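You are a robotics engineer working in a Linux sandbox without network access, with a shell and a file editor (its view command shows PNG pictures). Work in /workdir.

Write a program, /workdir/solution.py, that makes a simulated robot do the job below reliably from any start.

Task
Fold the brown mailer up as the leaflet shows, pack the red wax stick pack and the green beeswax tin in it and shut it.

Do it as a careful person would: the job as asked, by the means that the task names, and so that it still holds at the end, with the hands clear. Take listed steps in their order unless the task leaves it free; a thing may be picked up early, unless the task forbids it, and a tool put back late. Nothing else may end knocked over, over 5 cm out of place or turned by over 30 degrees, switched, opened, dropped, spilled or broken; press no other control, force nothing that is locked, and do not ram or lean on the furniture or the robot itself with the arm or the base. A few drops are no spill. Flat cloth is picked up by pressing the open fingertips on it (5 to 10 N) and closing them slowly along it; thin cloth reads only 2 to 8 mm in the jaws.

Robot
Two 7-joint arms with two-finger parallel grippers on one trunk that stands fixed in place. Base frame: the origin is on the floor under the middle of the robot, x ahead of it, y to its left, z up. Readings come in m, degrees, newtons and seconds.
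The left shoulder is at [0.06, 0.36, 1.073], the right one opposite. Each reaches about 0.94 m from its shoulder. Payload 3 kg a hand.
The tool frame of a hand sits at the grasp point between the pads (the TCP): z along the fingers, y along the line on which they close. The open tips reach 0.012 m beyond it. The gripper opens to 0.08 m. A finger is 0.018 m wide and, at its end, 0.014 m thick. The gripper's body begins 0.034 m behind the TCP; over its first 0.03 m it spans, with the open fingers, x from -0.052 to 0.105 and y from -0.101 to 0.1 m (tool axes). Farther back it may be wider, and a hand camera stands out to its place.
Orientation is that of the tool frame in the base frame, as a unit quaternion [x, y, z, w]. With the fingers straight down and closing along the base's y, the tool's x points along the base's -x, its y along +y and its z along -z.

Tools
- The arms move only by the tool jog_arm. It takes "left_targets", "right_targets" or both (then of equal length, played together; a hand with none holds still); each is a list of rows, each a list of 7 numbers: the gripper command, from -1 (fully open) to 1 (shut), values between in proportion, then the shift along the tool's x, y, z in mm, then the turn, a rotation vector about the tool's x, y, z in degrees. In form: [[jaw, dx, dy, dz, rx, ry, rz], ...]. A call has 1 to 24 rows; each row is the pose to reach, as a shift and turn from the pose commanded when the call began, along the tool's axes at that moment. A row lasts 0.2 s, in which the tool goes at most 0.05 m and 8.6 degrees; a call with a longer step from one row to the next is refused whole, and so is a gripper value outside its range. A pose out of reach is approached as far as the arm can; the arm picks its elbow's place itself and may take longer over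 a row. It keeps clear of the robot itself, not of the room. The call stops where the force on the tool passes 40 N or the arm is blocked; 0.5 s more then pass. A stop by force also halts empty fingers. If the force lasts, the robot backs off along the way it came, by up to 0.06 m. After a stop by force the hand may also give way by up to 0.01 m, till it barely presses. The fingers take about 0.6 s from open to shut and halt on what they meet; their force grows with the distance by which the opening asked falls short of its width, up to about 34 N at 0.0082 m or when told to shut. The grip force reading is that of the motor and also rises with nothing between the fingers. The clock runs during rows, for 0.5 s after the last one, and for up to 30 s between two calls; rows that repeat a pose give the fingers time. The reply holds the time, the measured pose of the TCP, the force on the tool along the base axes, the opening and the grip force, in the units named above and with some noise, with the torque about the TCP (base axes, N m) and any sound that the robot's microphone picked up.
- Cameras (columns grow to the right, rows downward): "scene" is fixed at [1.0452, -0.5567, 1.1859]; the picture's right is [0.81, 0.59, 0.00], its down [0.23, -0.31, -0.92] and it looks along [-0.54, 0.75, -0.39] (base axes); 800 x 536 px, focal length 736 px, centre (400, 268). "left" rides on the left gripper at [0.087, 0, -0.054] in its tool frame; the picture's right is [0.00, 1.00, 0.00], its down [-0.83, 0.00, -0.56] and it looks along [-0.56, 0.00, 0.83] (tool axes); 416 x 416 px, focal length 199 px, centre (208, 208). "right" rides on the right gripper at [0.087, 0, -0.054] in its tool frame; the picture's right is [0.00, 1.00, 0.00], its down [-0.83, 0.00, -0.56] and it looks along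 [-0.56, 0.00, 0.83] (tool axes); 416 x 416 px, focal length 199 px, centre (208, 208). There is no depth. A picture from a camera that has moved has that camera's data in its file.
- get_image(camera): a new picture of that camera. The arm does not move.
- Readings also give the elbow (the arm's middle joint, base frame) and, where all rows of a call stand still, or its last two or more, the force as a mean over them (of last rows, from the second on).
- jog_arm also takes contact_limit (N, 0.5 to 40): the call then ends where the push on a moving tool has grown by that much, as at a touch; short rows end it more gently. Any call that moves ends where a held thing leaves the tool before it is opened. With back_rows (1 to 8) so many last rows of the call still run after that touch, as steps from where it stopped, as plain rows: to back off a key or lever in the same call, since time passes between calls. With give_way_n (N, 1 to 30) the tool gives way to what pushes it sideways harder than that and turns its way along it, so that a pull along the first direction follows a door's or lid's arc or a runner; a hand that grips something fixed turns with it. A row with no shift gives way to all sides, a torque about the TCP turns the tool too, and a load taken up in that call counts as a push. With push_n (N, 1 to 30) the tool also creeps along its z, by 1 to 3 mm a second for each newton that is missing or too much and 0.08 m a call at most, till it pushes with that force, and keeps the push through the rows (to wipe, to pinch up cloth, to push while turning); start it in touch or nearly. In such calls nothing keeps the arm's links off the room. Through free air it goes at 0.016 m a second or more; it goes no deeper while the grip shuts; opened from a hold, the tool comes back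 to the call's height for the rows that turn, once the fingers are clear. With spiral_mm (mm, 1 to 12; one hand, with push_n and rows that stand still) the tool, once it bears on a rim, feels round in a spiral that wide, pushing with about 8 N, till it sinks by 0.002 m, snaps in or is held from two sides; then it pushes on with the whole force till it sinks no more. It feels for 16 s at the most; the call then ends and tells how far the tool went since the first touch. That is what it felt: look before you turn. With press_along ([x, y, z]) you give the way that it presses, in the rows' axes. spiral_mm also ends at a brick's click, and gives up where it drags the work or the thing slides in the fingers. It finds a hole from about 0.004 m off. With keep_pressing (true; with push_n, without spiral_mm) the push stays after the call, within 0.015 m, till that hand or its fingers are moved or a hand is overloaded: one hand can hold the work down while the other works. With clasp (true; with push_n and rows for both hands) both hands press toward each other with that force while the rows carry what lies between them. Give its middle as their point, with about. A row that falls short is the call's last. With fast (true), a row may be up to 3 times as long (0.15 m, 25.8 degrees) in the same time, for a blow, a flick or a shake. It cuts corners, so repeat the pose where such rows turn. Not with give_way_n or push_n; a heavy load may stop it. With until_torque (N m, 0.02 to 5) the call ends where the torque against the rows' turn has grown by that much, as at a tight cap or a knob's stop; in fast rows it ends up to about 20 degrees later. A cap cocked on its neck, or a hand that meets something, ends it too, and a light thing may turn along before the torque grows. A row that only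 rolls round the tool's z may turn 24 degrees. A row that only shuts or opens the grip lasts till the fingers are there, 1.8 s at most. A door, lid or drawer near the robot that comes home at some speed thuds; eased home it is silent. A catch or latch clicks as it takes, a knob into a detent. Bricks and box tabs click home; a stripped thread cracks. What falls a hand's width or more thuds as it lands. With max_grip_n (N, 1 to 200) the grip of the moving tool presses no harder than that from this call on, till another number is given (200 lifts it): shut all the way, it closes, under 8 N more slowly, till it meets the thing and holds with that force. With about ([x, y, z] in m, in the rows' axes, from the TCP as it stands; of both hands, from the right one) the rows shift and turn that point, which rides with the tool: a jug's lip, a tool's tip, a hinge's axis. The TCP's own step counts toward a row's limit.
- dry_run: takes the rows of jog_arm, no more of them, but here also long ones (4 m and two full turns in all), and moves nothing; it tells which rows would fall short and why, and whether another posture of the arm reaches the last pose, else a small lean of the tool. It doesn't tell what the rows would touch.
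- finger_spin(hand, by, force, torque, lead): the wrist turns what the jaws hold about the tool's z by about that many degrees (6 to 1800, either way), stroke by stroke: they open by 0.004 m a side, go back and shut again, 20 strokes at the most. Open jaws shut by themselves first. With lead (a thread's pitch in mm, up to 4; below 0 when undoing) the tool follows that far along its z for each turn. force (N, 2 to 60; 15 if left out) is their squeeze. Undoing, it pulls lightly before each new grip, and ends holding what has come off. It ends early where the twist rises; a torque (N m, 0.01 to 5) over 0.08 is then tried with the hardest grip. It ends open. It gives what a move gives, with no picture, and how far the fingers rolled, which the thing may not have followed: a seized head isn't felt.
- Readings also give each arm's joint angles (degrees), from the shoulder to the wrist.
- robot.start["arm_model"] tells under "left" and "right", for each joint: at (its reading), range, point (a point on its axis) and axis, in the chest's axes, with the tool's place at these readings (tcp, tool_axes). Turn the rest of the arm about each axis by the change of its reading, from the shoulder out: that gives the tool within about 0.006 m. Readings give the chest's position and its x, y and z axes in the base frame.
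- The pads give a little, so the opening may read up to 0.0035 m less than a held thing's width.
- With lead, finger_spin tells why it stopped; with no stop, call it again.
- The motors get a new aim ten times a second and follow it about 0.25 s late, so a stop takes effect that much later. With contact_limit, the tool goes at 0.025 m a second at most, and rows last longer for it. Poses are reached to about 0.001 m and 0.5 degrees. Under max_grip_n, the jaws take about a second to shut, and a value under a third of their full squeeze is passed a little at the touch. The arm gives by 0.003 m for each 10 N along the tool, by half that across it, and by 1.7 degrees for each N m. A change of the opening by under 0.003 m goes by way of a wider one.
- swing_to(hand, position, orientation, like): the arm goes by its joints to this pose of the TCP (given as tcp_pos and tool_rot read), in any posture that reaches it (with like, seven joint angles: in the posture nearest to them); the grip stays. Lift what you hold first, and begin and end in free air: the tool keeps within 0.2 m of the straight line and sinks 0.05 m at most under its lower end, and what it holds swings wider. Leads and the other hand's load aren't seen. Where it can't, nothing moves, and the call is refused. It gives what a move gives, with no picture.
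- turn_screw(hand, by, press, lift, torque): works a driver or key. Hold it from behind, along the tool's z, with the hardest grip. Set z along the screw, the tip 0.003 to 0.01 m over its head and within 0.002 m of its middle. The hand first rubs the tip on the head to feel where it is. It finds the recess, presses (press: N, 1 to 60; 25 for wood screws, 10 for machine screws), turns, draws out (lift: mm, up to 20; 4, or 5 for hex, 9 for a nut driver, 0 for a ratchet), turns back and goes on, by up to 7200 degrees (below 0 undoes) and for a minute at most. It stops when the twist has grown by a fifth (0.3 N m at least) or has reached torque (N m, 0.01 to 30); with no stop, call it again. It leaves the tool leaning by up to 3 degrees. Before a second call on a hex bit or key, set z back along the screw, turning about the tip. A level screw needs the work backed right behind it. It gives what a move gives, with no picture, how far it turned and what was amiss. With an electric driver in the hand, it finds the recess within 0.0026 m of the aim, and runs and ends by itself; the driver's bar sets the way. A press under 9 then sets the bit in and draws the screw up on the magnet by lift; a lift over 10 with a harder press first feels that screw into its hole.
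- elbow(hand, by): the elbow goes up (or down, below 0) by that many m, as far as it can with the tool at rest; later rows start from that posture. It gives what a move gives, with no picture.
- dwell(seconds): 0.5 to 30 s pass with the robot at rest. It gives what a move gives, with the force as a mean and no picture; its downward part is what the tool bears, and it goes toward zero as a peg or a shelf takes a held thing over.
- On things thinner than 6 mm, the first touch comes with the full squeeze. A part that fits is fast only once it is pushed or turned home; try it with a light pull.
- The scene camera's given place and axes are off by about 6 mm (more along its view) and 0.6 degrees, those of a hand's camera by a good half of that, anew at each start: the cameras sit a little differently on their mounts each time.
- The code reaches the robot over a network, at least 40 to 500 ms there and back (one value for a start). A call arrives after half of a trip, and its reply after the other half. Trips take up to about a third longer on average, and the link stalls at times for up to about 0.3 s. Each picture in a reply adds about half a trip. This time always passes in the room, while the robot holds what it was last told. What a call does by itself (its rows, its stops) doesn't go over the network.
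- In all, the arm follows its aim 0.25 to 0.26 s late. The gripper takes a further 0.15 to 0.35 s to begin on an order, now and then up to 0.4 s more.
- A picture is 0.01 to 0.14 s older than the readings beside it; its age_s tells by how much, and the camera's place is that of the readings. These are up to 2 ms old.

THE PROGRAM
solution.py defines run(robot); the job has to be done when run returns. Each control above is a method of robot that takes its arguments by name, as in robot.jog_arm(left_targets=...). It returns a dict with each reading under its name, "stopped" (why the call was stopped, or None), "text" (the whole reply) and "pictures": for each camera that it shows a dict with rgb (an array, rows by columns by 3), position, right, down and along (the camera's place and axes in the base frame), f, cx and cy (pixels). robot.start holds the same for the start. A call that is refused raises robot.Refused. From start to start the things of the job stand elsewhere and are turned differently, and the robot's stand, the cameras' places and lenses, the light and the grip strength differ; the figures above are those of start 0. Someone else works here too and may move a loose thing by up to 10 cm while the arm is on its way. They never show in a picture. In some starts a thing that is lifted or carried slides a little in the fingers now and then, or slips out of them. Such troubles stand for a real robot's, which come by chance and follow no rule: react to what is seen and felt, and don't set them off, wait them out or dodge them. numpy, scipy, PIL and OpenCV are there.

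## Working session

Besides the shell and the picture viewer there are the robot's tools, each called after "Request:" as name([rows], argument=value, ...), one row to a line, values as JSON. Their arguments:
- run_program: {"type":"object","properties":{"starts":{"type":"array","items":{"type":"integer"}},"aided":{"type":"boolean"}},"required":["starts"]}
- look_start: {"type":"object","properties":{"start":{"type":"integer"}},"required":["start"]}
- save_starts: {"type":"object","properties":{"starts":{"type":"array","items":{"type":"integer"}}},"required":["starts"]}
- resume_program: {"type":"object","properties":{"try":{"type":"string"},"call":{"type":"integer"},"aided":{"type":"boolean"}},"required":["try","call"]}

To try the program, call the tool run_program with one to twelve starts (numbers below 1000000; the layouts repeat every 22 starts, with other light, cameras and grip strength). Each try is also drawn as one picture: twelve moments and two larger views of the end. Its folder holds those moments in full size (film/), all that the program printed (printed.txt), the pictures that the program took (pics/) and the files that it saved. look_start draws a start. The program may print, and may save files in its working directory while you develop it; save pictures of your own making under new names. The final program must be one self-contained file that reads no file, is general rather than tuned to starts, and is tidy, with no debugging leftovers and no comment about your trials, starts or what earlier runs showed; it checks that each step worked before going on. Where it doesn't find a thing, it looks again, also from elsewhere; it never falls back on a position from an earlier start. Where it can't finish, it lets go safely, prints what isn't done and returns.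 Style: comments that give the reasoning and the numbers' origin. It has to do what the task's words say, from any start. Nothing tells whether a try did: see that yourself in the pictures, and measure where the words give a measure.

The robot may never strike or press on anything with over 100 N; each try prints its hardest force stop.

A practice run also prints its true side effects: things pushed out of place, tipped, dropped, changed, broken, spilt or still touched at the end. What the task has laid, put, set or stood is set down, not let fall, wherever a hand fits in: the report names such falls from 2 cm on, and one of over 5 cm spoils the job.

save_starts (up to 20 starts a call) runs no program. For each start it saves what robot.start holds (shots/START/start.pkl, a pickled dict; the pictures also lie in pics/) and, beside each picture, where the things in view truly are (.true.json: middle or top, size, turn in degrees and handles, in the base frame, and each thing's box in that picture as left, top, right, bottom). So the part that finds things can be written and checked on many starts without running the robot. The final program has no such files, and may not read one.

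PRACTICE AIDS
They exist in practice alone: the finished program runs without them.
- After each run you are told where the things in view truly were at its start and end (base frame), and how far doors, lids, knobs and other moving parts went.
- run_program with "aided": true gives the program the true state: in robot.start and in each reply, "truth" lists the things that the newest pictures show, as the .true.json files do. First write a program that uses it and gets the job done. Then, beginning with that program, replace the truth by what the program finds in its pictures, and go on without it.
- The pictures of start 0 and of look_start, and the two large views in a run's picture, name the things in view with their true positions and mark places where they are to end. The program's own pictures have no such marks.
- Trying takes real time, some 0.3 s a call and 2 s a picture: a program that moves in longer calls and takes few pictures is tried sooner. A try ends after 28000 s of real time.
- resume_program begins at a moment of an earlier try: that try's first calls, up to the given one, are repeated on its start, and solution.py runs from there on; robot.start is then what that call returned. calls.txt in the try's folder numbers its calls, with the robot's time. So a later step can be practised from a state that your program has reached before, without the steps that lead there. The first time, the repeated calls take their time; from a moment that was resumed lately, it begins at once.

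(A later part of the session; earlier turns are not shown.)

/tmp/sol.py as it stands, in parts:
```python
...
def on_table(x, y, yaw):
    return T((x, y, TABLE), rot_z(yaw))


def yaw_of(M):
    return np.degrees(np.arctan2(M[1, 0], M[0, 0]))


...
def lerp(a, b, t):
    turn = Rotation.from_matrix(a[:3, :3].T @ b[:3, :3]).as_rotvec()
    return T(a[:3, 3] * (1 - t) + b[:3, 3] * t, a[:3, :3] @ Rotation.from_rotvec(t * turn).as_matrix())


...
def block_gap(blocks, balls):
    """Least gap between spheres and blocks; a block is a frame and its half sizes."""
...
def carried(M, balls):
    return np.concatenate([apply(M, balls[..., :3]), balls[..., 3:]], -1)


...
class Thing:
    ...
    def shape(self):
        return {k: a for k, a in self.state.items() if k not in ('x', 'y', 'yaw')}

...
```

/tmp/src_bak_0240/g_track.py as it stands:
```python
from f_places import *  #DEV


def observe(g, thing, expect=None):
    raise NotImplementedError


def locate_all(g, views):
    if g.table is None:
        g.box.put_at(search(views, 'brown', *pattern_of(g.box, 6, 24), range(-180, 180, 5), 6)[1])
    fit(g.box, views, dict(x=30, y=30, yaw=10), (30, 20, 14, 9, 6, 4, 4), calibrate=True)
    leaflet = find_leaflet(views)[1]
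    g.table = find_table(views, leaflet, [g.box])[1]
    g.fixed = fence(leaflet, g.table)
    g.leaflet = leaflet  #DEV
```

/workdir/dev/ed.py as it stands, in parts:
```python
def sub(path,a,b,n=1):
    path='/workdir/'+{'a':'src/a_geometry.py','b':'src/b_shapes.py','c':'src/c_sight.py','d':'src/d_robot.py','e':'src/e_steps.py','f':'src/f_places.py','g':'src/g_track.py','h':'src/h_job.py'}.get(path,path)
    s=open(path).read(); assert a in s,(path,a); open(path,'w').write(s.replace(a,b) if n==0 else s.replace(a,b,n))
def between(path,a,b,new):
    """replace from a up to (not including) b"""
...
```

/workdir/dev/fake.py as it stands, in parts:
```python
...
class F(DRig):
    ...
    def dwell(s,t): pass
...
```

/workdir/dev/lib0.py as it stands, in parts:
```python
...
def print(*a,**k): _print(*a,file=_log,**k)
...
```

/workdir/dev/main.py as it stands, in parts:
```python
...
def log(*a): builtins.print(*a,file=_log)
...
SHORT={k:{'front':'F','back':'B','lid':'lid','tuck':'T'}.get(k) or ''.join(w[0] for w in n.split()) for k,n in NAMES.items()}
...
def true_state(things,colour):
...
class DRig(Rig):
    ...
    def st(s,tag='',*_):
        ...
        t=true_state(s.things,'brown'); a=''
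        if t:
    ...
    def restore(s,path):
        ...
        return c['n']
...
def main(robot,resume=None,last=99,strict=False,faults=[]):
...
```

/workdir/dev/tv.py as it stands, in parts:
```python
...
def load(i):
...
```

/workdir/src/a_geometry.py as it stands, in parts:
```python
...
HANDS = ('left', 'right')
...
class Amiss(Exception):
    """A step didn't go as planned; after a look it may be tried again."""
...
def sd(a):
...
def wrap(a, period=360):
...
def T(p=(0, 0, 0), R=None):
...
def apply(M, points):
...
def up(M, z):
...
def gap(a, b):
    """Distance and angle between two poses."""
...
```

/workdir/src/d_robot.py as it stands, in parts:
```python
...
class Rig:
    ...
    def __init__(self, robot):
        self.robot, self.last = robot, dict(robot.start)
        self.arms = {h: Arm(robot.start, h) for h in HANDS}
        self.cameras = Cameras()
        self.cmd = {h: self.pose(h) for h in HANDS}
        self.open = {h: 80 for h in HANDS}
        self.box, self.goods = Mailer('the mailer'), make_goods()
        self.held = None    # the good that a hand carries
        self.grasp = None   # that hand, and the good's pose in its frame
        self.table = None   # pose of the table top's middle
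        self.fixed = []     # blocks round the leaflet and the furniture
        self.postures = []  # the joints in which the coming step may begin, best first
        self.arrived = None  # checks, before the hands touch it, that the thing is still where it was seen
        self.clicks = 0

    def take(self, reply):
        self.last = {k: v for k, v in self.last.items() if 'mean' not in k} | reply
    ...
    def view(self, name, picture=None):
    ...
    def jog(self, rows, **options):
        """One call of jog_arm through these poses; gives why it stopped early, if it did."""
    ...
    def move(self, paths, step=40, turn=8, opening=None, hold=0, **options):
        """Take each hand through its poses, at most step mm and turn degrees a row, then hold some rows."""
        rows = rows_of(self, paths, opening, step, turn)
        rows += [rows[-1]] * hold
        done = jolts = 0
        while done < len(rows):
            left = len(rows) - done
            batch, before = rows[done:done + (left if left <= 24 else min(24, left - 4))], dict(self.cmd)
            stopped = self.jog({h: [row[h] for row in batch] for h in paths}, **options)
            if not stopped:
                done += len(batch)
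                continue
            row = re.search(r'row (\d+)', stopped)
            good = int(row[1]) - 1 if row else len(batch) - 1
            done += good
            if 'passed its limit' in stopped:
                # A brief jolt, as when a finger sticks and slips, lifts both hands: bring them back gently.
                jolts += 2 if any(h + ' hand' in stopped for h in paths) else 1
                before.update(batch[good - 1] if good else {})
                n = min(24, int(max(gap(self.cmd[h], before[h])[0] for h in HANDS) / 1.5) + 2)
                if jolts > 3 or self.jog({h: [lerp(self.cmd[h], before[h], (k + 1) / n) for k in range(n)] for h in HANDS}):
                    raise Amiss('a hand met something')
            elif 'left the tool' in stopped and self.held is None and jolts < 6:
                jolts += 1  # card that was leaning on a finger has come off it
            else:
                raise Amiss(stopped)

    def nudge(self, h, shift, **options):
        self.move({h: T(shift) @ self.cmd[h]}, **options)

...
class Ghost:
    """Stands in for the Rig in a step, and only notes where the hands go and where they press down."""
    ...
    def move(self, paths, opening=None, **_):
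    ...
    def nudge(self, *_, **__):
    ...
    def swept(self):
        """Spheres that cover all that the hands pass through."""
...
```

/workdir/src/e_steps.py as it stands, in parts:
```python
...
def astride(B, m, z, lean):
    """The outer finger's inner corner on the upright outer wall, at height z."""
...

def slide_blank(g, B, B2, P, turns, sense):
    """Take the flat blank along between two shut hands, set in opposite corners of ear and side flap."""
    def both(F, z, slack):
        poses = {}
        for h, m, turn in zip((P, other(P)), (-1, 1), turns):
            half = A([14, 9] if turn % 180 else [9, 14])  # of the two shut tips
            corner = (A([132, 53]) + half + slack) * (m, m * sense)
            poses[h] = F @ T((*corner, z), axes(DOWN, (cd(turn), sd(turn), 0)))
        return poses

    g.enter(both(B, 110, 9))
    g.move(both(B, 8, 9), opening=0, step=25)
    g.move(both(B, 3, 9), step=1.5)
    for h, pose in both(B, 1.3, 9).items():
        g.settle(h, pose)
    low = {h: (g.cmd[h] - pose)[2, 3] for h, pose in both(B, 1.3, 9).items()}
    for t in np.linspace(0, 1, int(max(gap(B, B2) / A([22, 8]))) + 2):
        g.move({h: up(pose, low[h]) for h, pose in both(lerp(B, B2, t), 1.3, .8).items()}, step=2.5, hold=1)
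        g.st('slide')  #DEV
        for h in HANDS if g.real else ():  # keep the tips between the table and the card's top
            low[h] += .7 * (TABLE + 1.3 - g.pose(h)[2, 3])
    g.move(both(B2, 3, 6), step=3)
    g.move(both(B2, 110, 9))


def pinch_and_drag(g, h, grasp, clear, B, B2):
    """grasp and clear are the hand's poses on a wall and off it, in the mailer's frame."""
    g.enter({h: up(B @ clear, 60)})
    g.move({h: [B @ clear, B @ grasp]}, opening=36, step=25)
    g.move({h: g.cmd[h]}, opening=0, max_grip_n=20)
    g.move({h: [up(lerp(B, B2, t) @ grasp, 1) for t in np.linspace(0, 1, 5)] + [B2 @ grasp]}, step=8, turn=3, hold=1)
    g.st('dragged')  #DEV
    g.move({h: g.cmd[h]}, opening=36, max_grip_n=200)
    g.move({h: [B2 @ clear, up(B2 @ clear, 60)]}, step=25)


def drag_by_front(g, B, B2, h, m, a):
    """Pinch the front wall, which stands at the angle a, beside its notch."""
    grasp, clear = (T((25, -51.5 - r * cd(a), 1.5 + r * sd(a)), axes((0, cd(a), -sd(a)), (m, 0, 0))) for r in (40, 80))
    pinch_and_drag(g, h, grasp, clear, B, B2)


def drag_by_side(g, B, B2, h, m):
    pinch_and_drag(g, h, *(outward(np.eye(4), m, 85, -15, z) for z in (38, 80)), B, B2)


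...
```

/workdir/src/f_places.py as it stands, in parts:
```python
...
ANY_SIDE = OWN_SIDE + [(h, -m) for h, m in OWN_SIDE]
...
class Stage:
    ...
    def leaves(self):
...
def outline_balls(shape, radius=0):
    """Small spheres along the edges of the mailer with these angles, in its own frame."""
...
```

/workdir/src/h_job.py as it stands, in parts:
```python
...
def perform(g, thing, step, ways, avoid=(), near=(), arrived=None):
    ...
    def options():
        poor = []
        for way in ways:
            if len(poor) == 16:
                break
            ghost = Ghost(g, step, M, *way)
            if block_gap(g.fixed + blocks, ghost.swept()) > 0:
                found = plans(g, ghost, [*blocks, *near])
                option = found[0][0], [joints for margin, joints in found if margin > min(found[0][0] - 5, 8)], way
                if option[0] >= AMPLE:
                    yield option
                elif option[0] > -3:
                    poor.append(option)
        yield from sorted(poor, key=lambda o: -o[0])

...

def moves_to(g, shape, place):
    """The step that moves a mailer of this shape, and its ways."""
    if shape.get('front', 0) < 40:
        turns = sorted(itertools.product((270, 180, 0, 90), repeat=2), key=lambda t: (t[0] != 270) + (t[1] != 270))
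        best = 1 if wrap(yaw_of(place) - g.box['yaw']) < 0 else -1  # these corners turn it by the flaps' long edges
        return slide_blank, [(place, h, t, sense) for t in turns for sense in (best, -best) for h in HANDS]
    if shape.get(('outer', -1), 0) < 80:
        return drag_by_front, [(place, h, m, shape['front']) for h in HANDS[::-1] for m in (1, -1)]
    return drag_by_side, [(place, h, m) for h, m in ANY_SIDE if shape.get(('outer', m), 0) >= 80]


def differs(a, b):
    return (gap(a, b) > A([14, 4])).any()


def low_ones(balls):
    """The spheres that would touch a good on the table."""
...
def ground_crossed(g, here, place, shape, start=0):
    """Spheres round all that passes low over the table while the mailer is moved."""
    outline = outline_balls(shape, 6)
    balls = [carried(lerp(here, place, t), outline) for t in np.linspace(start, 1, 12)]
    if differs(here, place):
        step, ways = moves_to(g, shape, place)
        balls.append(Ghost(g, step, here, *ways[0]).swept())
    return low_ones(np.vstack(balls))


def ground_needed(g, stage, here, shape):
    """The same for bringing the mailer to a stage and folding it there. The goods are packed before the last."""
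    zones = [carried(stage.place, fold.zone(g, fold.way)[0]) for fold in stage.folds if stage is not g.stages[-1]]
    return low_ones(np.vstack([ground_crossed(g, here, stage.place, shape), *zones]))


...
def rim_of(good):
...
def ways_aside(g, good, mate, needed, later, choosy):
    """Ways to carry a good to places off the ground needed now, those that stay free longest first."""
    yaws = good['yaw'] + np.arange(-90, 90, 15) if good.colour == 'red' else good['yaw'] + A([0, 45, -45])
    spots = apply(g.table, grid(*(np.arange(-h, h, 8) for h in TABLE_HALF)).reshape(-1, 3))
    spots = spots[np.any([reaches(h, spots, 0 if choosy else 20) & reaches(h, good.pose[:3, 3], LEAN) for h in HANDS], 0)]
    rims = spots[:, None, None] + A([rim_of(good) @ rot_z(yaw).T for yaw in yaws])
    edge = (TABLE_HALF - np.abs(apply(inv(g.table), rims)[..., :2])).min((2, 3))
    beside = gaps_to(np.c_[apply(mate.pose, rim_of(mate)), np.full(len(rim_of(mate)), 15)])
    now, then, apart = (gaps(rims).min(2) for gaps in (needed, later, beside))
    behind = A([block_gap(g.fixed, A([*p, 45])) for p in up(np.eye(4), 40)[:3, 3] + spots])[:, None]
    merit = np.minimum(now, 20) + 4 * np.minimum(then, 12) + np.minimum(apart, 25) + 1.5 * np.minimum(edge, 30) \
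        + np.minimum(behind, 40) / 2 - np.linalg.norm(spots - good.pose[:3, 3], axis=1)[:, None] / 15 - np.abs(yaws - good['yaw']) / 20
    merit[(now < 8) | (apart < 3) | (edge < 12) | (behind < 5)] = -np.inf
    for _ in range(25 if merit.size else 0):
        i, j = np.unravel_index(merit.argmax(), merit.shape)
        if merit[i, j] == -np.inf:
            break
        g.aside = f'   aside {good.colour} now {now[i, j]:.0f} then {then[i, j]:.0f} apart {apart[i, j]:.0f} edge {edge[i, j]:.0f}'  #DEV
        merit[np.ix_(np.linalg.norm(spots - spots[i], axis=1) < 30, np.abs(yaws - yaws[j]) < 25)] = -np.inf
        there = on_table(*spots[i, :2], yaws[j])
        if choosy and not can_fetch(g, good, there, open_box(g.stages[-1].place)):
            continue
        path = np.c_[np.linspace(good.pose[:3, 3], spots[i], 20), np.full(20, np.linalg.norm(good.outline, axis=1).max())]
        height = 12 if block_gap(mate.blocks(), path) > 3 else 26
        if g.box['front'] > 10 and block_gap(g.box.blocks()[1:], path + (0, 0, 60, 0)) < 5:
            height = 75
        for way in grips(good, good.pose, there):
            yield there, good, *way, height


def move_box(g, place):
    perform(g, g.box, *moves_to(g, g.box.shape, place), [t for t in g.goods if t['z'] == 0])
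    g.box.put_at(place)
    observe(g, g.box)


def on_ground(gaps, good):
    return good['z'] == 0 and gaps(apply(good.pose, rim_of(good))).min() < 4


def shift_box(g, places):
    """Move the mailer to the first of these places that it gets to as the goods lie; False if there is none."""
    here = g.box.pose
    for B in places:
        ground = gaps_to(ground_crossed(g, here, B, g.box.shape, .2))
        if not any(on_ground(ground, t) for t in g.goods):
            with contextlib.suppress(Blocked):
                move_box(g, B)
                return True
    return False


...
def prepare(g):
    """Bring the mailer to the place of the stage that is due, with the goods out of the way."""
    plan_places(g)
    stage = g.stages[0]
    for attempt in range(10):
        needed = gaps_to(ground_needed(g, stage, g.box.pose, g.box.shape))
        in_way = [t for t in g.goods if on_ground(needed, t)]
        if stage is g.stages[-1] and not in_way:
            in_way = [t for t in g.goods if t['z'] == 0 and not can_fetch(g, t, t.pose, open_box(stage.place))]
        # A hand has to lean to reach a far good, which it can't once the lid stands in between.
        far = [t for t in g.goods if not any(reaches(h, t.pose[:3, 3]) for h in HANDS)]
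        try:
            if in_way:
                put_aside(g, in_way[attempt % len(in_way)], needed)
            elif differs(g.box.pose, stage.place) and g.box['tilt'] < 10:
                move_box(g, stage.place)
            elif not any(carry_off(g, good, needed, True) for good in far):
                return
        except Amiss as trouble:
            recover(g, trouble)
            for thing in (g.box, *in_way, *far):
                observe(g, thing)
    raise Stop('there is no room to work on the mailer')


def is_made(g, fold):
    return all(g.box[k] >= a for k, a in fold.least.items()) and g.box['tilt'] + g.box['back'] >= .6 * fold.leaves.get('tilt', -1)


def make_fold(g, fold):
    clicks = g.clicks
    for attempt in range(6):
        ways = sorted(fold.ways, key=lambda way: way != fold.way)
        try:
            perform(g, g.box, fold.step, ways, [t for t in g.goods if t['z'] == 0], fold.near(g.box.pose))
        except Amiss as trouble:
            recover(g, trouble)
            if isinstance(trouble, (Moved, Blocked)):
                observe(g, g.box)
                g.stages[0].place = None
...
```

```bash
cd /workdir; for s in 11 13 17; do echo "=== $s"; grep -A14 -m1 "== start_front" runs/081_start$s/log.txt | cut -c1-170 | grep -E "see|NOT|==|134"; done; echo; grep -B2 -A3 -E "STOP|TROUBLE" runs/081_start21/log.txt | cut -c1-190 | head -50
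```

```text
=== 11
[79] == start_front m29 ['right'] [528. -17. -44.] real 479
  <11> see brown q0.94,444 err(1.6,0.5,-0.2)
  <11> see red q0.96,105 err(2.6,-5.0,-0.5) BIG
[102] 219s 134 l(1.6,9.8,6.0|-1,6,20) r(44,-29,32|-0,-1,3) F=131 box(-0,2,0)
  <12> see brown q0.94,478 err(0.3,0.7,-0.0) F69/70
  <12> see red q0.98,113 err(2.6,-6.2,0.2) BIG
  <13> see brown q0.98,562 err(0.4,0.4,0.1) F70/70
NOT DONE the front wall
[112] == start_front m28 ['right'] [531. -16. -44.] real 577
=== 13
[76] == start_front m27 ['right'] [512. -18. -51.] real 482
  <11> see brown q0.96,448 err(0.7,-0.7,0.2)
[101] 239s 134 l(1.4,8.2,5.8|1,5,19) r(45,-31,32|0,-1,4) F=128 box(0,4,-0)
  <12> see brown q0.96,483 err(-0.3,-0.5,0.2) F68/68
  <13> see brown q0.95,555 err(-0.6,-1.0,0.2) F69/68
NOT DONE the front wall
[111] == start_front m27 ['right'] [514. -17. -51.] real 591
=== 17
[133] == start_front m28 ['right'] [532. -16. -45.] real 513
  <20> see brown q0.83,368 err(-0.3,0.9,0.5)
[156] 252s 134 l(1.5,9.8,5.9|-3,7,20) r(45,-29,32|-1,-2,3) F=131 box(2,3,-1)
  <21> see brown q0.82,398 err(-0.3,1.6,0.2) F68/69
  <22> see brown q0.89,518 err(-0.1,1.2,0.3) F68/69
NOT DONE the front wall
[166] == start_front m29 ['right'] [535. -14. -46.] real 599
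  <23> see brown q0.84,408 err(-0.6,1.4,0.2)

  <4> see red q0.99,176 err(0.6,0.7,0.4)
[25] 73s grip 43.4 r(8.4,-0.1,5.7|-0,-0,-0)  box(236,229,84)
  [27] STOP stopped in row 7 (right hand): the force on the tool changed by as much as was asked; the commanded pose now l
[27] 80s grip 43.4 r(-19,439,5.8|-1,-1,0)  box(236,229,84)
   aside red now 63 then 13 apart 460 edge 41
  <5> see red q0.91,181 err(0.3,-0.3,0.4)
--
  routes [('left', 41, 140, 0), ('right', 43, 0, 0)]
  <37> see brown q0.95,350 err(0.1,0.5,-0.0)
  [402] STOP stopped in row 4 (right hand): limit at 43 N 
  [403] STOP stopped in row 12 (right hand): limit at 44 N 
TROUBLE a hand met something
  <38> see brown q0.95,373 err(-0.4,0.5,-0.3) row-0/0 rwt0/-0 riw-0/1
[412] 784s after l(-126,-17,150|1,0,-0) r(258,-21,151|-0,-1,-1) liw=92 box(2,0,0)
NOT DONE the right side wall
--
  routes [('left', 42, 0, 0), ('right', 83, 0, 0)]
  <39> see brown q0.95,358 err(-0.3,0.6,-0.3)
  [425] STOP stopped in row 2 (right hand): limit at 40 N 
  [431] STOP stopped in row 2 (right hand): limit at 43 N 
  [432] STOP stopped in row 12 (right hand): limit at 45 N 
TROUBLE a hand met something
  <40> see brown q0.95,362 err(-0.2,0.1,0.4) row-0/0 rwt1/-0 riw0/1
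[441] 827s after l(-128,-18,149|0,0,0) r(255,-19,148|0,0,0) lwt=90 liw=89 box(2,0,-1)
NOT DONE the right side wall
```

```bash
cd /workdir; awk '/== roll_side/{n++} n>=2' runs/081_start0/log.txt | cut -c1-190 | head -42; cat dev/w9.py | head -40
```

```text
[372] == roll_side m30 ['right', 1, True] [602. -39. -64.] real 1271
  routes [('left', 45, 140, 0), ('right', 44, 0, 0)]
  <39> see brown q0.96,339 err(0.2,0.2,0.4)
[394] 675s squeeze 3.9 l(-128,-21,62|-7,-2,22) r(253,-23,0.5|10,-1,2) lfe=91 lwt=91 liw=88 box(2,1,-0)
[396] 679s toggled l(-128,-21,62|-9,0,21) r(235,-23,44|8,0,6) rwt=12 riw=34 box(2,1,-0)
[400] 689s 3/4 l(-128,-21,62|-5,-1,20) r(122,-22,72|2,1,2) row=65 rwt=9 riw=65 box(3,2,-0)
[401] 691s level l(-128,-21,62|-6,0,21) r(73,-22,54|4,-1,5) rbe=90 row=90 rwt=13 riw=86 box(3,2,-0)
[403] 696s down l(-179,-22,103|0,0,-0) r(69,-22,32|-0,0,2) lfe=89 row=87 rwt=9 riw=127 box(-1,2,-0)
[407] 704s pinch 12.2 l(-179,-22,103|-0,0,0) r(69,-22,26|3,-0,6) row=90 rwt=48 box(-15,2,-0)
[409] 707s bear 9.7 c0 l(-179,-22,103|0,-0,0) r(70,-22,21|1,3,9) rwt=58 riw=120 box(-15,2,-0)
[410] 709s bear 9.4 c0 l(-179,-22,103|0,-0,0) r(70,-21,21|1,-2,16) rwt=60 box(-15,2,-0)
  [411] STOP stopped in row 3 (right hand): the held thing left the tool; the commanded pose is now the measured one
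  [412] STOP stopped in row 3 (right hand): limit at 40 N 
  [413] STOP stopped in row 2 (right hand): the held thing left the tool; the commanded pose is now the measured one
TROUBLE a hand met something
  <40> see brown q0.81,342 err(1.8,0.2,0.5) row57/52 rwt16/33 riw104/79
[423] 723s after l(-178,-21,150|1,1,0) r(73,-23,149|0,-0,-0) rfe=88 rbe=88 row=52 rwt=33 riw=79 box(-14,1,-1)
NOT DONE the right side wall
[423] == roll_side m30 ['right', 1, True] [598. -29. -65.] real 1424
  routes [('right', 54, 70, 0), ('left', 46, 0, 0)]
  <41> see brown q0.95,332 err(-0.6,0.1,0.5) rwt15/33 riw103/79
[436] 748s level l(-130,-21,61|-4,0,21) r(72,-22,54|2,-1,-1) row=89 box(1,1,-1)
  [438] STOP stopped in row 8 (right hand): limit at 45 N 
  [439] STOP stopped in row 14 (right hand): limit at 43 N 
TROUBLE a hand met something
  <42> see brown q0.95,427 moved err(-0.7,0.1,-0.3) row53/52 rwt15/31 riw102/79
[448] 764s after l(-182,-20,150|0,0,0) r(73,-21,148|-1,0,-1) rfe=90 row=52 rwt=31 box(-30,2,-1)
NOT DONE the right side wall
[448] == roll_side m30 ['right', 1, True] [586.   3. -66.] real 1494
  routes [('left', 43, 0, 0), ('right', 43, 0, 0)]
  <43> see brown q0.96,349 err(-0.6,0.1,-0.2) rwt14/31 riw101/79
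[461] 792s level l(-130,-21,61|-4,-2,23) r(73,-22,54|2,-1,0) row=89 rwt=33 box(1,1,0)
  [463] STOP stopped in row 8 (right hand): limit at 47 N 
  [464] STOP stopped in row 14 (right hand): limit at 42 N 
TROUBLE a hand met something
  <44> see brown q0.96,422 moved err(-0.7,0.3,-0.3) row53/52 rwt13/30 riw101/79
[473] 807s after l(-182,-21,149|0,-1,0) r(75,-18,149|-0,-0,0) F=89 B=88 row=52 rwt=30 box(-28,3,0)
NOT DONE the right side wall
[473] == roll_side m30 ['right', 1, True] [577.  30. -66.] real 1567
  routes [('left', 43, 0, 0), ('right', 40, 0, 0)]
  <45> see brown q0.96,350 err(-0.6,0.1,-0.1) rwt11/30 riw99/79
[485] 834s level l(-130,-22,61|-3,-1,23) r(73,-22,53|1,1,-0) row=88 rwt=33 box(1,-0,0)
"""python3 w9.py colour size run:idx ...  - picture with contour matches, and the colour map"""
from ds import *
ims=[]; col=sys.argv[1]; size=int(sys.argv[2])
for n,i in [a.split(':') for a in sys.argv[3:]]:
    r=Run(n.replace('.','_start')); i=int(i); r.views(0)
    for k,e in r.recs[i]['errors'].items(): r.cameras[k].error=e
    t={x.colour:x for x in r.truth(i)}[col]
    if os.environ.get('MINE') or not t.state.get('x'): t.state=[x for x in r.recs[i]['tracks'] if x[0]==col][-1][4]
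    for v in r.views(i):
        im=np.ascontiguousarray(r.picture(i,v.camera.name)['rgb'][...,::-1]); m=np.repeat(np.clip(40+150*v.maps[col],0,255).astype(np.uint8)[...,None],3,2).copy()
        _,_,uv,nn=contour(v,list(t.slabs().values()),8); e=colour_step(v,col,uv,nn,4) if len(uv) else []
        for p,x in zip(uv,e): cv2.circle(m,tuple(np.round(p*8).astype(int)),8,(0,255,0) if abs(x)<2 else (255,200,0) if abs(x)<9 else (0,0,255),-1,shift=3)
        ims+=[label(crop(im,v,t,size,70),f'{n}:{i} {v.camera.grey}'),crop(m,v,t,size,70)]
mosaic(ims,6)
```

```bash
cd /workdir; sed -n '396,404p;420,434p' runs/081_start21/calls.txt | cut -c1-200; awk '/== roll_side/{n++} n>=2' runs/081_start21/log.txt | cut -c1-170 | grep -vE "STOP|see" | head -24; grep -E "aside|BIG" runs/081_start21/log.txt | cut -c1-120| head; python3 - <<'EOF'
import pickle,sys,os
sys.path.insert(0,'/workdir/dev'); os.chdir('/tmp')
import main
recs=pickle.load(open('/workdir/runs/081_start21/recs.pkl','rb'))
last=None
for i,r in enumerate(recs):
    t=r['things']; x=[(k[:8],[round(v,3) for v in t[k]['centre']],round(t[k]['yaw'])) for k in ('mailer leaflet','red wax stick pack','green beeswax tin') if k in t]
    if x!=last: print(i,r['n'],r['step'],x)
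    last=x
EOF
```

```text
396 764.2 s jog_arm
397 765.6 s jog_arm
398 766.9 s jog_arm
399 767.9 s jog_arm
400 769.2 s jog_arm
401 770.0 s jog_arm
402 771.4 s jog_arm
403 774.5 s jog_arm
404 775.5 s jog_arm
420 798.2 s jog_arm
421 800.5 s jog_arm
422 802.1 s jog_arm
423 803.4 s jog_arm
424 804.6 s jog_arm
425 805.8 s jog_arm
426 808.3 s jog_arm
427 809.1 s jog_arm
428 810.4 s jog_arm
429 811.3 s jog_arm
430 812.7 s jog_arm
431 813.7 s jog_arm
432 816.8 s jog_arm
433 818.6 s jog_arm
434 820.3 s jog_arm
[385] == roll_side m30 ['right', 1, True] [583. -45. -85.] real 1499
  routes [('left', 41, 140, 0), ('right', 43, 0, 0)]
TROUBLE a hand met something
[412] 784s after l(-126,-17,150|1,0,-0) r(258,-21,151|-0,-1,-1) liw=92 box(2,0,0)
NOT DONE the right side wall
[412] == roll_side m30 ['right', 1, True] [584. -47. -85.] real 1568
  routes [('left', 42, 0, 0), ('right', 83, 0, 0)]
TROUBLE a hand met something
[441] 827s after l(-128,-18,149|0,0,0) r(255,-19,148|0,0,0) lwt=90 liw=89 box(2,0,-1)
NOT DONE the right side wall
[441] == roll_side m30 ['right', 1, True] [584. -49. -86.] real 1646
  routes [('left', 42, 0, 0), ('right', 81, 0, 0)]
[462] 861s squeeze 6.3 l(-129,-21,61|-7,-4,24) r(251,-21,0.4|11,-1,2) lwt=93 liw=88 box(1,-0,-0)
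[464] 865s toggled l(-129,-20,61|-7,-3,25) r(233,-22,43|11,-2,8) rwt=10 riw=35 box(1,1,-0)
[468] 875s 3/4 l(-129,-20,61|-5,-3,25) r(121,-22,71|2,1,0) row=63 riw=67 box(1,1,-0)
[469] 877s level l(-129,-20,61|-6,-3,25) r(73,-22,53|-0,1,2) row=90 rwt=12 riw=88 box(1,1,-0)
[471] 882s down l(-180,-22,101|0,-1,0) r(68,-22,33|0,1,1) rfe=89 row=87 rwt=9 riw=126 box(-2,-0,-0)
[475] 891s pinch 14.5 l(-180,-22,101|-0,0,-0) r(70,-22,27|2,0,5) row=90 rwt=40 riw=129 box(-12,1,-0)
[481] 903s pinch 10.8 l(-180,-22,101|-0,0,-0) r(69,-22,25|0,-0,0) rwt=52 riw=124 box(-15,1,-0)
[483] 906s bear 9.4 c0 l(-180,-22,101|-0,0,-0) r(70,-21,21|2,-2,10) rwt=60 riw=120 box(-16,2,-0)
[484] 908s bear 9.5 c0 l(-180,-22,101|-0,0,0) r(70,-21,21|-1,-0,15)  box(-16,2,-0)
[485] 909s bear 9.0 c0 l(-180,-22,101|0,-0,0) r(70,-21,20|2,-0,21) rwt=67 riw=113 box(-16,2,-0) t1
  [486] heard: click
[486] 911s bear 9.4 c1 l(-180,-22,101|0,-0,-0) r(70,-21,19|2,-0,22) rwt=80 riw=100 box(-16,2,-0) t1
[12] == set_aside m22 ['right', 0, 0, 12] [ 558.  105. -173.] real 351
   aside red now 63 then 13 apart 460 edge 41
[32] == set_aside m29 ['right', 45, 0, 12] [359. 144. -90.] real 405
   aside green now 21 then 21 apart 33 edge 40
0 0  [('mailer l', [0.772, -0.167, 0.887], -88), ('red wax ', [0.558, 0.105, 0.748], 6), ('green be', [0.359, 0.142, 0.749], 43)]
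5 32 set_aside [('mailer l', [0.772, -0.167, 0.887], -88), ('red wax ', [0.631, -0.322, 0.748], 51), ('green be', [0.359, 0.142, 0.749], 43)]
8 52 set_aside [('mailer l', [0.772, -0.167, 0.887], -88), ('red wax ', [0.631, -0.322, 0.748], 51), ('green be', [0.512, -0.347, 0.749], 42)]
10 77 slide_blank [('mailer l', [0.775, -0.167, 0.887], -89), ('red wax ', [0.631, -0.322, 0.748], 51), ('green be', [0.512, -0.347, 0.749], 42)]
38 412 roll_side [('mailer l', [0.775, -0.167, 0.887], -89), ('red wax ', [0.632, -0.323, 0.748], 51), ('green be', [0.512, -0.347, 0.749], 42)]
40 441 roll_side [('mailer l', [0.775, -0.167, 0.887], -89), ('red wax ', [0.634, -0.326, 0.748], 52), ('green be', [0.418, -0.32, 0.749], 41)]
48 529 lay_in [('mailer l', [0.775, -0.167, 0.887], -89), ('red wax ', [0.565, 0.064, 0.867], -5), ('green be', [0.418, -0.32, 0.749], 41)]
49 536 lay_in [('mailer l', [0.775, -0.167, 0.887], -89), ('red wax ', [0.565, 0.063, 0.751], -5), ('green be', [0.418, -0.32, 0.749], 41)]
53 562 lay_in [('mailer l', [0.775, -0.167, 0.887], -89), ('red wax ', [0.565, 0.063, 0.751], -5), ('green be', [0.552, 0.007, 0.875], -54)]
54 569 lay_in [('mailer l', [0.775, -0.167, 0.887], -89), ('red wax ', [0.565, 0.063, 0.751], -5), ('green be', [0.551, 0.01, 0.752], -54)]
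56 591 fold_wing [('mailer l', [0.775, -0.167, 0.887], -89), ('red wax ', [0.565, 0.062, 0.751], -5), ('green be', [0.552, 0.009, 0.752], -54)]
58 615 fold_wing [('mailer l', [0.775, -0.167, 0.887], -89), ('red wax ', [0.565, 0.062, 0.751], -6), ('green be', [0.551, 0.01, 0.752], -54)]
60 652 shut_lid [('mailer l', [0.775, -0.167, 0.887], -89), ('red wax ', [0.566, 0.062, 0.751], -6), ('green be', [0.552, 0.01, 0.752], -54)]
```

```bash
cd /workdir; awk '/== slide_blank/{n++} n>=1' runs/081_start21/log.txt | cut -c1-170 | head -22; python3 - <<'EOF'
import pickle,sys,os
sys.path.insert(0,'/workdir/dev'); os.chdir('/tmp')
from main import *
c=pickle.load(open('/workdir/runs/081_start21/cp0.pkl','rb'))
recs=pickle.load(open('/workdir/runs/081_start21/recs.pkl','rb'))
print(c['leaflet'][:3,3],yaw_of(c['leaflet']), recs[0]['things']['mailer leaflet'])
F,h=c['fixed'][0]; print(F[:3,3])
for i in (6,7,8,9,10): print(i,recs[i]['n'],recs[i]['t'],recs[i]['things']['mailer leaflet']['t'],recs[i]['things']['mailer leaflet']['centre'],recs[i]['things']['mailer leaflet']['yaw'])
a,b=on_table(349,-148,-90),c['stages'][0].place
print([[round(block_gap([f],carried(lerp(a,b,t),outline_balls({})))) for f in c['fixed'][:3]] for t in np.linspace(0,1,9)])
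EOF
```

```text
[52] == slide_blank m13 ['left', (180, 0), 1] [ 349. -149.  -90.] real 455
  routes [('left', 107, 0, 0), ('right', 50, 0, 0)]
  <9> see brown q0.88,420 err(1.2,-0.1,0.2)
[63] 137s slide l(-141,-68,1.5|0,-0,-0) r(142,68,1.6|-1,1,1)  box(-0,0,-0)
[64] 140s slide l(-152,-63,2.1|-1,0,-0) r(122,91,0.4|-0,-0,0)  box(-14,11,3)
[65] 144s slide l(-161,-60,1.3|-1,-1,0) r(101,113,1.5|-0,-1,-0)  box(-29,24,8)
[66] 147s slide l(-169,-55,1.9|0,1,0) r(81,135,1.4|-0,0,0)  box(-44,38,12)
[67] 151s slide l(-178,-49,1.1|-1,0,-0) r(59,157,2.3|-0,-0,0)  box(-59,52,15)
[68] 154s slide l(-186,-43,0.6|-1,-0,0) r(37,179,0.5|1,1,-0)  box(-73,64,19)
[69] 158s slide l(-193,-37,1.2|0,0,-1) r(14,198,1.4|-0,-0,0)  box(-89,79,23)
[70] 161s slide l(-200,-31,1.5|0,1,-0) r(-9.1,219,0.9|0,1,-0)  box(-103,92,27)
[71] 165s slide l(-206,-23,1.2|-1,-2,-0) r(-32,240,2.4|1,2,0)  box(-117,105,30)
[72] 168s slide l(-212,-15,2.2|0,0,-1) r(-56,258,0.7|0,-0,-1)  box(-132,118,34)
  <10> see brown q0.96,405 err(0.7,0.9,0.2)
[77] CHECKPOINT 0
[77] == start_front m16 ['right'] [468. -17. -56.] real 543
  routes [('right', 18, 0, 210), ('left', 23, 70, 210)]
  <11> see brown q0.96,436 err(0.1,1.0,0.3)
[98] 210s squeeze 5.4 l(0.8,7.6,5.9|-4,3,22) r(-0.4,-122,0.4|2,-13,2)  box(0,-0,-0)
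[100] 214s toggled l(0.9,9.2,5.8|-4,6,21) r(-0.2,-109,36|4,-19,8) F=35 box(0,1,-0)
[101] 217s let go l(0.9,9.1,5.8|-4,6,22) r(45,-123,11|1,0,1) F=19 box(0,1,-0)
[103] 224s 134 l(1.1,9.0,5.8|-3,6,22) r(45,-30,32|-0,-2,3) F=132 box(0,1,-0)
[ 712. -168.  740.] -89.0 {'name': 'mailer leaflet', 'centre': [0.772, -0.167, 0.887], 'size': [0.42, 0.121, 0.295], 'yaw': -88.0, 'tilt': 0, 'foot_top_z': [0.74, 1.035], 't': 0.0}
[ 759.9 -167.2  886.4]
6 37 88.8 86.7 [0.772, -0.167, 0.887] -88.0
7 41 91.3 86.7 [0.772, -0.167, 0.887] -88.0
8 52 108.7 86.7 [0.772, -0.167, 0.887] -88.0
9 57 126.6 86.7 [0.772, -0.167, 0.887] -88.0
10 77 170.7 None [0.775, -0.167, 0.887] -89.0
[[94, 96, 151], [77, 79, 134], [60, 62, 117], [44, 46, 101], [30, 32, 87], [18, 19, 74], [7, 8, 63], [1, 1, 52], [16, 17, 56]]
```

```bash
cd /workdir/dev; python3 - <<'EOF'
from ed import *
sub('h',"fold.leaves.get('tilt', -1)","fold.leaves.get('tilt', -90)")
# gentle return after either kind of stop
between('d',"            if 'passed its limit' in stopped:\n                # A brief","    def nudge(self, h, shift",'''            if 'passed its limit' in stopped:  # a brief jolt, as when a finger sticks and slips
                jolts += 2 if any(h + ' hand' in stopped for h in paths) else 1
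            elif 'left the tool' in stopped and self.held is None:  # card that was leaning on a finger has come off it
                jolts += .5
            else:
                raise Amiss(stopped)
            if jolts > 3 or not self.regain(before | (batch[good - 1] if good else {})):
                self.berth = min(self.berth + 3, 10)
                raise Amiss('a hand met something')

    def regain(self, poses):
        """A stop takes the pressure off both hands: bring them back gently."""
        for _ in range(4):
            n = min(24, int(max(gap(self.cmd[h], poses[h])[0] for h in HANDS) / 1.5) + 2)
            stopped = self.jog({h: [lerp(self.cmd[h], poses[h], (k + 1) / n) for k in range(n)] for h in HANDS})
            if not stopped or 'left the tool' not in stopped:
                break
        return not stopped

''')
sub('d',"        self.clicks = 0\n","        self.clicks = 0\n        self.berth = 4      # that a folding hand gives the goods; it grows whenever a hand has met something\n")
sub('h',"            if block_gap(g.fixed + blocks, ghost.swept()) > 0:","            swept = ghost.swept()\n            if block_gap(g.fixed, swept) > 0 and block_gap(blocks, swept) > g.berth * (thing is g.box):")
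sub('h',"def on_ground(gaps, good):\n    return good['z'] == 0 and gaps(apply(good.pose, rim_of(good))).min() < 4","def on_ground(g, gaps, good):\n    return good['z'] == 0 and gaps(apply(good.pose, rim_of(good))).min() < g.berth + 2.5")
sub('h',"on_ground(ground, t)","on_ground(g, ground, t)")
sub('h',"on_ground(needed, t)","on_ground(g, needed, t)")
sub('h',"merit[(now < 8)","merit[(now < g.berth + 6)")
sub('h',"4 * np.minimum(then, 12)","4 * np.minimum(then, 14)")
# a bowed course
sub('e','''def slide_blank(g, B, B2, P, turns, sense):''','''def course(B, B2, bow, t):
    """The mailer's pose at the share t of its way, which bulges by the vector bow."""
    return T(bow * sd(180 * t)) @ lerp(B, B2, t)


def slide_blank(g, B, B2, bow, P, turns, sense):''')
sub('e',"both(lerp(B, B2, t), 1.3, .8)","both(course(B, B2, bow, t), 1.3, .8)")
sub('e',"def pinch_and_drag(g, h, grasp, clear, B, B2):","def pinch_and_drag(g, h, grasp, clear, B, B2, bow):")
sub('e',"[up(lerp(B, B2, t) @ grasp, 1) for t in np.linspace(0, 1, 5)]","[up(course(B, B2, bow, t) @ grasp, 1) for t in np.linspace(0, 1, 7)]")
sub('e',"def drag_by_front(g, B, B2, h, m, a):","def drag_by_front(g, B, B2, bow, h, m, a):")
sub('e',"pinch_and_drag(g, h, grasp, clear, B, B2)\n","pinch_and_drag(g, h, grasp, clear, B, B2, bow)\n")
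sub('e',"def drag_by_side(g, B, B2, h, m):","def drag_by_side(g, B, B2, bow, h, m):")
sub('e',"for z in (38, 80)), B, B2)","for z in (38, 80)), B, B2, bow)")
between('h',"def moves_to(g, shape, place):","def differs",'''def moves_to(g, here, place, shape):
    """The step that moves a mailer of this shape, and its ways. They bulge as far as it takes to swing the card past the leaflet."""
    outline = outline_balls(shape)
    bow = max((-d * g.table[:3, 1] for d in (0, 15, 30, 45, 60)),
              key=lambda bow: min(12, *(block_gap(g.fixed, carried(course(here, place, bow, t), outline)) for t in np.linspace(.1, .9, 9))))
    if shape.get('front', 0) < 40:
        turns = sorted(itertools.product((270, 180, 0, 90), repeat=2), key=lambda t: (t[0] != 270) + (t[1] != 270))
        best = 1 if wrap(yaw_of(place) - yaw_of(here)) < 0 else -1  # these corners turn it by the flaps' long edges
        return slide_blank, [(place, bow, h, t, sense) for t in turns for sense in (best, -best) for h in HANDS]
    if shape.get(('outer', -1), 0) < 80:
        return drag_by_front, [(place, bow, h, m, shape['front']) for h in HANDS[::-1] for m in (1, -1)]
    return drag_by_side, [(place, bow, h, m) for h, m in ANY_SIDE if shape.get(('outer', m), 0) >= 80]


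''')
between('h',"    outline = outline_balls(shape, 6)\n","def ground_needed",'''    outline = outline_balls(shape, 3)
    if not differs(here, place):
        return low_ones(carried(here, outline))
    step, (way, *_) = moves_to(g, here, place, shape)
    balls = [carried(course(here, *way[:2], t), outline) for t in np.linspace(start, 1, 12)]
    return low_ones(np.vstack([*balls, Ghost(g, step, here, *way).swept()]))


''')
sub('h',"*moves_to(g, g.box.shape, place)","*moves_to(g, g.box.pose, place, g.box.shape)")
EOF
grep -n "def block_gap" -A12 ../src/a_geometry.py; sed -n '428,440p' ../runs/081_start0/calls.txt
cat > ../solution.py <<'EOF'
import sys, os
os.environ['OMP_NUM_THREADS']=os.environ['OPENBLAS_NUM_THREADS']='1'
sys.path.insert(0,'/workdir/dev')
from main import *
def run(robot):
    g=DRig(robot); g.restore('/workdir/runs/081_start0/cp11.pkl'); g.open={'left':80,'right':44}
    B=g.B=on_table(598.5,-29,-65); m=1; P='right'; H='left'
    def shot(tag):
        g.st(tag); log({SHORT[k]:v for k,v in true_state(g.things,'brown').items() if k in SHORT and SHORT[k][0] in 'rFB'}); g.view('right'); g.view('scene')
    shot('level')
    g.move({H: [up(g.cmd[H], 6), T(-50 * m * B[:3, 0]) @ up(g.cmd[H], 50)]}, step=25)
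    for p in (39,25),(37,20),(35.5,14),(34,8),(33,0):
        try: g.move({P:astride(B,m,*p)},step=2,turn=2,contact_limit=15)
        except Amiss as e: shot('stop'); break
        shot(str(p))
EOF
```

```text
130:def block_gap(blocks, balls):
131-    """Least gap between spheres and blocks; a block is a frame and its half sizes."""
132-    if not blocks:
133-        return np.inf
134-    F, half = map(A, zip(*blocks))
135-    balls = balls.reshape(-1, 4)
136-    p = np.abs((balls[:, :3] - F[:, None, :3, 3]) @ F[:, :3, :3]) - half[:, None]
137-    return (np.linalg.norm(np.maximum(p, 0), axis=-1) + np.minimum(p.max(-1), 0) - balls[:, 3]).min()
138-
139-
140-def crossed(blocks, start, rays):
141-    """For each block, which of the segments from start pass through it."""
142-    if not blocks:
428 729.4 s get_image
429 729.5 s get_image
430 732.3 s jog_arm
431 734.9 s jog_arm
432 737.5 s jog_arm
433 739.7 s jog_arm
434 741.3 s jog_arm
435 746.7 s jog_arm
436 748.5 s jog_arm
437 749.9 s jog_arm
438 752.1 s jog_arm
439 755.6 s jog_arm
440 756.9 s jog_arm
```

Request:
resume_program(try="081_start0", call=436, aided=true)

```text
start 0: the program crashed; ended at 755 s after 3 calls; force stops 1, the hardest at 42 N; side effects: none; picture: runs/082_start0/film.png
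truly, at the start (base frame, m): brown mailer middle [0.61, -0.049, 0.741], turned -45.0 degrees; red wax stick pack middle [0.448, 0.198, 0.748], turned 38.0 degrees; brown mailer inside top [0.613, -0.046, 0.743], turned -45.0 degrees; green beeswax tin middle [0.338, 0.104, 0.749], turned 146.0 degrees; brown mailer front wall middle [0.552, -0.107, 0.741], turned to 0.0 degrees (shut 90.0, open 0.0); brown mailer left inner wall middle [0.479, 0.083, 0.741], turned to -0.0 degrees (shut 90.0, open 0.0); brown mailer right front ear middle [0.629, -0.182, 0.741], turned to -0.0 degrees (shut 90.0, open 0.0); brown mailer left wall top middle [0.502, 0.059, 0.741], turned to -0.0 degrees (shut 90.0, open 0.0); brown mailer left back ear middle [0.591, 0.084, 0.741], turned to 0.0 degrees (shut 90.0, open 0.0); brown mailer left outer wall middle [0.526, 0.035, 0.741], turned to -0.0 degrees (shut 90.0, open 0.0); brown mailer left lid wing middle [0.655, 0.136, 0.741], turned to 0.0 degrees (shut 90.0, open 0.0); brown mailer left front ear middle [0.477, -0.03, 0.741], turned to -0.0 degrees (shut 90.0, open 0.0); brown mailer right outer wall middle [0.694, -0.133, 0.741], turned to -0.0 degrees (shut 90.0, open 0.0); brown mailer right wall top middle [0.718, -0.157, 0.741], turned to -0.0 degrees (shut 90.0, open 0.0); brown mailer right inner wall middle [0.741, -0.181, 0.741], turned to -0.0 degrees (shut 90.0, open 0.0); mailer leaflet middle [0.804, 0.27, 0.887], turned -43.0 degrees
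truly, at the end (base frame, m): brown mailer middle [0.594, -0.022, 0.741], turned -64.0 degrees; red wax stick pack middle [0.505, 0.259, 0.748], turned 37.0 degrees; brown mailer inside top [0.597, -0.021, 0.743], turned -64.0 degrees; green beeswax tin middle [0.62, 0.247, 0.749], turned 139.0 degrees; brown mailer right wall top middle [0.631, -0.099, 0.802], turned to 91.7 degrees (shut 90.0, open 0.0); brown mailer right front ear middle [0.604, -0.112, 0.771], turned to 89.4 degrees (shut 90.0, open 0.0); brown mailer right inner wall middle [0.629, -0.096, 0.773], turned to 87.6 degrees (shut 90.0, open 0.0); brown mailer right outer wall middle [0.632, -0.102, 0.772], turned to 89.5 degrees (shut 90.0, open 0.0); brown mailer right back ear middle [0.658, -0.086, 0.772], turned to 89.4 degrees (shut 90.0, open 0.0); brown mailer front wall middle [0.546, -0.045, 0.772], turned to 88.2 degrees (shut 90.0, open 0.0); brown mailer right lid wing middle [0.688, -0.087, 0.852], turned to 0.2 degrees (shut 90.0, open 0.0); brown mailer left wall top middle [0.557, 0.054, 0.802], turned to 92.2 degrees (shut 90.0, open 0.0); brown mailer left lid wing middle [0.602, 0.092, 0.852], turned to 0.3 degrees (shut 90.0, open 0.0); brown mailer back wall middle [0.641, 0.001, 0.772], turned to 87.0 degrees (shut 90.0, open 0.0); brown mailer left outer wall middle [0.555, 0.057, 0.772], turned to 89.5 degrees (shut 90.0, open 0.0); brown mailer lid middle [0.645, 0.002, 0.852], turned to 0.4 degrees (shut 90.0, open 0.0)
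truly, parts that move: brown mailer front wall turns from 90 (shut) to 0 (open) degrees: 0 at the start, 0 to 150.2 on the way, 88.2 at the end; brown mailer left inner wall turns from 90 (shut) to 0 (open) degrees: -0 at the start, -0 to 137.5 on the way, 87.1 at the end; brown mailer right front ear turns from 90 (shut) to 0 (open) degrees: -0 at the start, -34.5 to 161.1 on the way, 89.4 at the end; brown mailer left wall top turns from 90 (shut) to 0 (open) degrees: -0 at the start, -0.9 to 92.9 on the way, 92.2 at the end; brown mailer left back ear turns from 90 (shut) to 0 (open) degrees: 0 at the start, -27.8 to 156.3 on the way, 90 at the end; brown mailer left outer wall turns from 90 (shut) to 0 (open) degrees: -0 at the start, -0.1 to 90.5 on the way, 89.5 at the end; brown mailer left lid wing turns from 90 (shut) to 0 (open) degrees: 0 at the start, 0 to 0.4 on the way, 0.3 at the end; brown mailer left front ear turns from 90 (shut) to 0 (open) degrees: -0 at the start, -34.5 to 161.8 on the way, 89.4 at the end
Traceback (most recent call last):
  File "solution.py", line 11, in run
    g.move({H: [up(g.cmd[H], 6), T(-50 * m * B[:3, 0]) @ up(g.cmd[H], 50)]}, step=25)
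    ~~~~~~^^^^^^^^^^^^^^^^^^^^^^^^^^^^^^^^^^^^^^^^^^^^^^^^^^^^^^^^^^^^^^^^^^^^^^^^^^^
  File "/workdir/src/d_robot.py", line 223, in move
    raise Amiss(stopped)
a_geometry.Amiss: a hand is held back
```

```bash
cd /workdir; cat > solution.py <<'EOF'
import sys, os
os.environ['OMP_NUM_THREADS']=os.environ['OPENBLAS_NUM_THREADS']='1'
sys.path.insert(0,'/workdir/dev')
import main,e_steps
from main import *
real=e_steps.latch; count=[0]
def latch(g,B,h,m):
    count[0]+=1
    if count[0]>1: return real(g,B,h,m)
    g.move({h: g.cmd[h]}, opening=30, hold=4, max_grip_n=200)
    g.move({h: astride(B, m, 29, 0)}, opening=20, step=2, hold=4)
    g.move({h: astride(B, m, 25, 0)}, step=2)
    g.move({h: g.cmd[h]}, opening=8.8, hold=5); g.st('pinch')
    g.move({h: astride(B, m, 19, 0)}, step=2, hold=2); g.dwell(4); g.st('bear')
    raise Amiss('injected')
e_steps.latch=latch
move=DRig.move
def fine(g,paths,**k):
    if count[0] and k.get('turn')==3 and 'right' in paths:
        for p in (39,25),(37,20),(35.5,14),(34,8),(33,0):
            try: move(g,{'right':astride(g.B,1,*p)},step=2,turn=2,contact_limit=15)
            finally:
                g.st(str(p)); log({SHORT[k]:v for k,v in true_state(g.things,'brown').items() if k in SHORT and SHORT[k][0] in 'rFB'}); g.view('right'); g.view('scene'); g.view('left')
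    else: move(g,paths,**k)
DRig.move=fine
def run(robot): main(robot,resume='/workdir/runs/081_start0/cp11.pkl',last=12,strict=False)
EOF
sed -i 's/^import main,e_steps/import e_steps_path/; ' solution.py; sed -i 's/^import e_steps_path/sys.path.insert(0,"\/workdir\/src"); import e_steps/' solution.py; sed -i 's/for attempt in range(6):/for attempt in range(g.__dict__.get("tries",6)):/' /dev/null; head -6 solution.py
```

```text
import sys, os
os.environ['OMP_NUM_THREADS']=os.environ['OPENBLAS_NUM_THREADS']='1'
sys.path.insert(0,'/workdir/dev')
sys.path.insert(0,"/workdir/src"); import e_steps
from main import *
real=e_steps.latch; count=[0]sed: couldn't edit /dev/null: not a regular file
```

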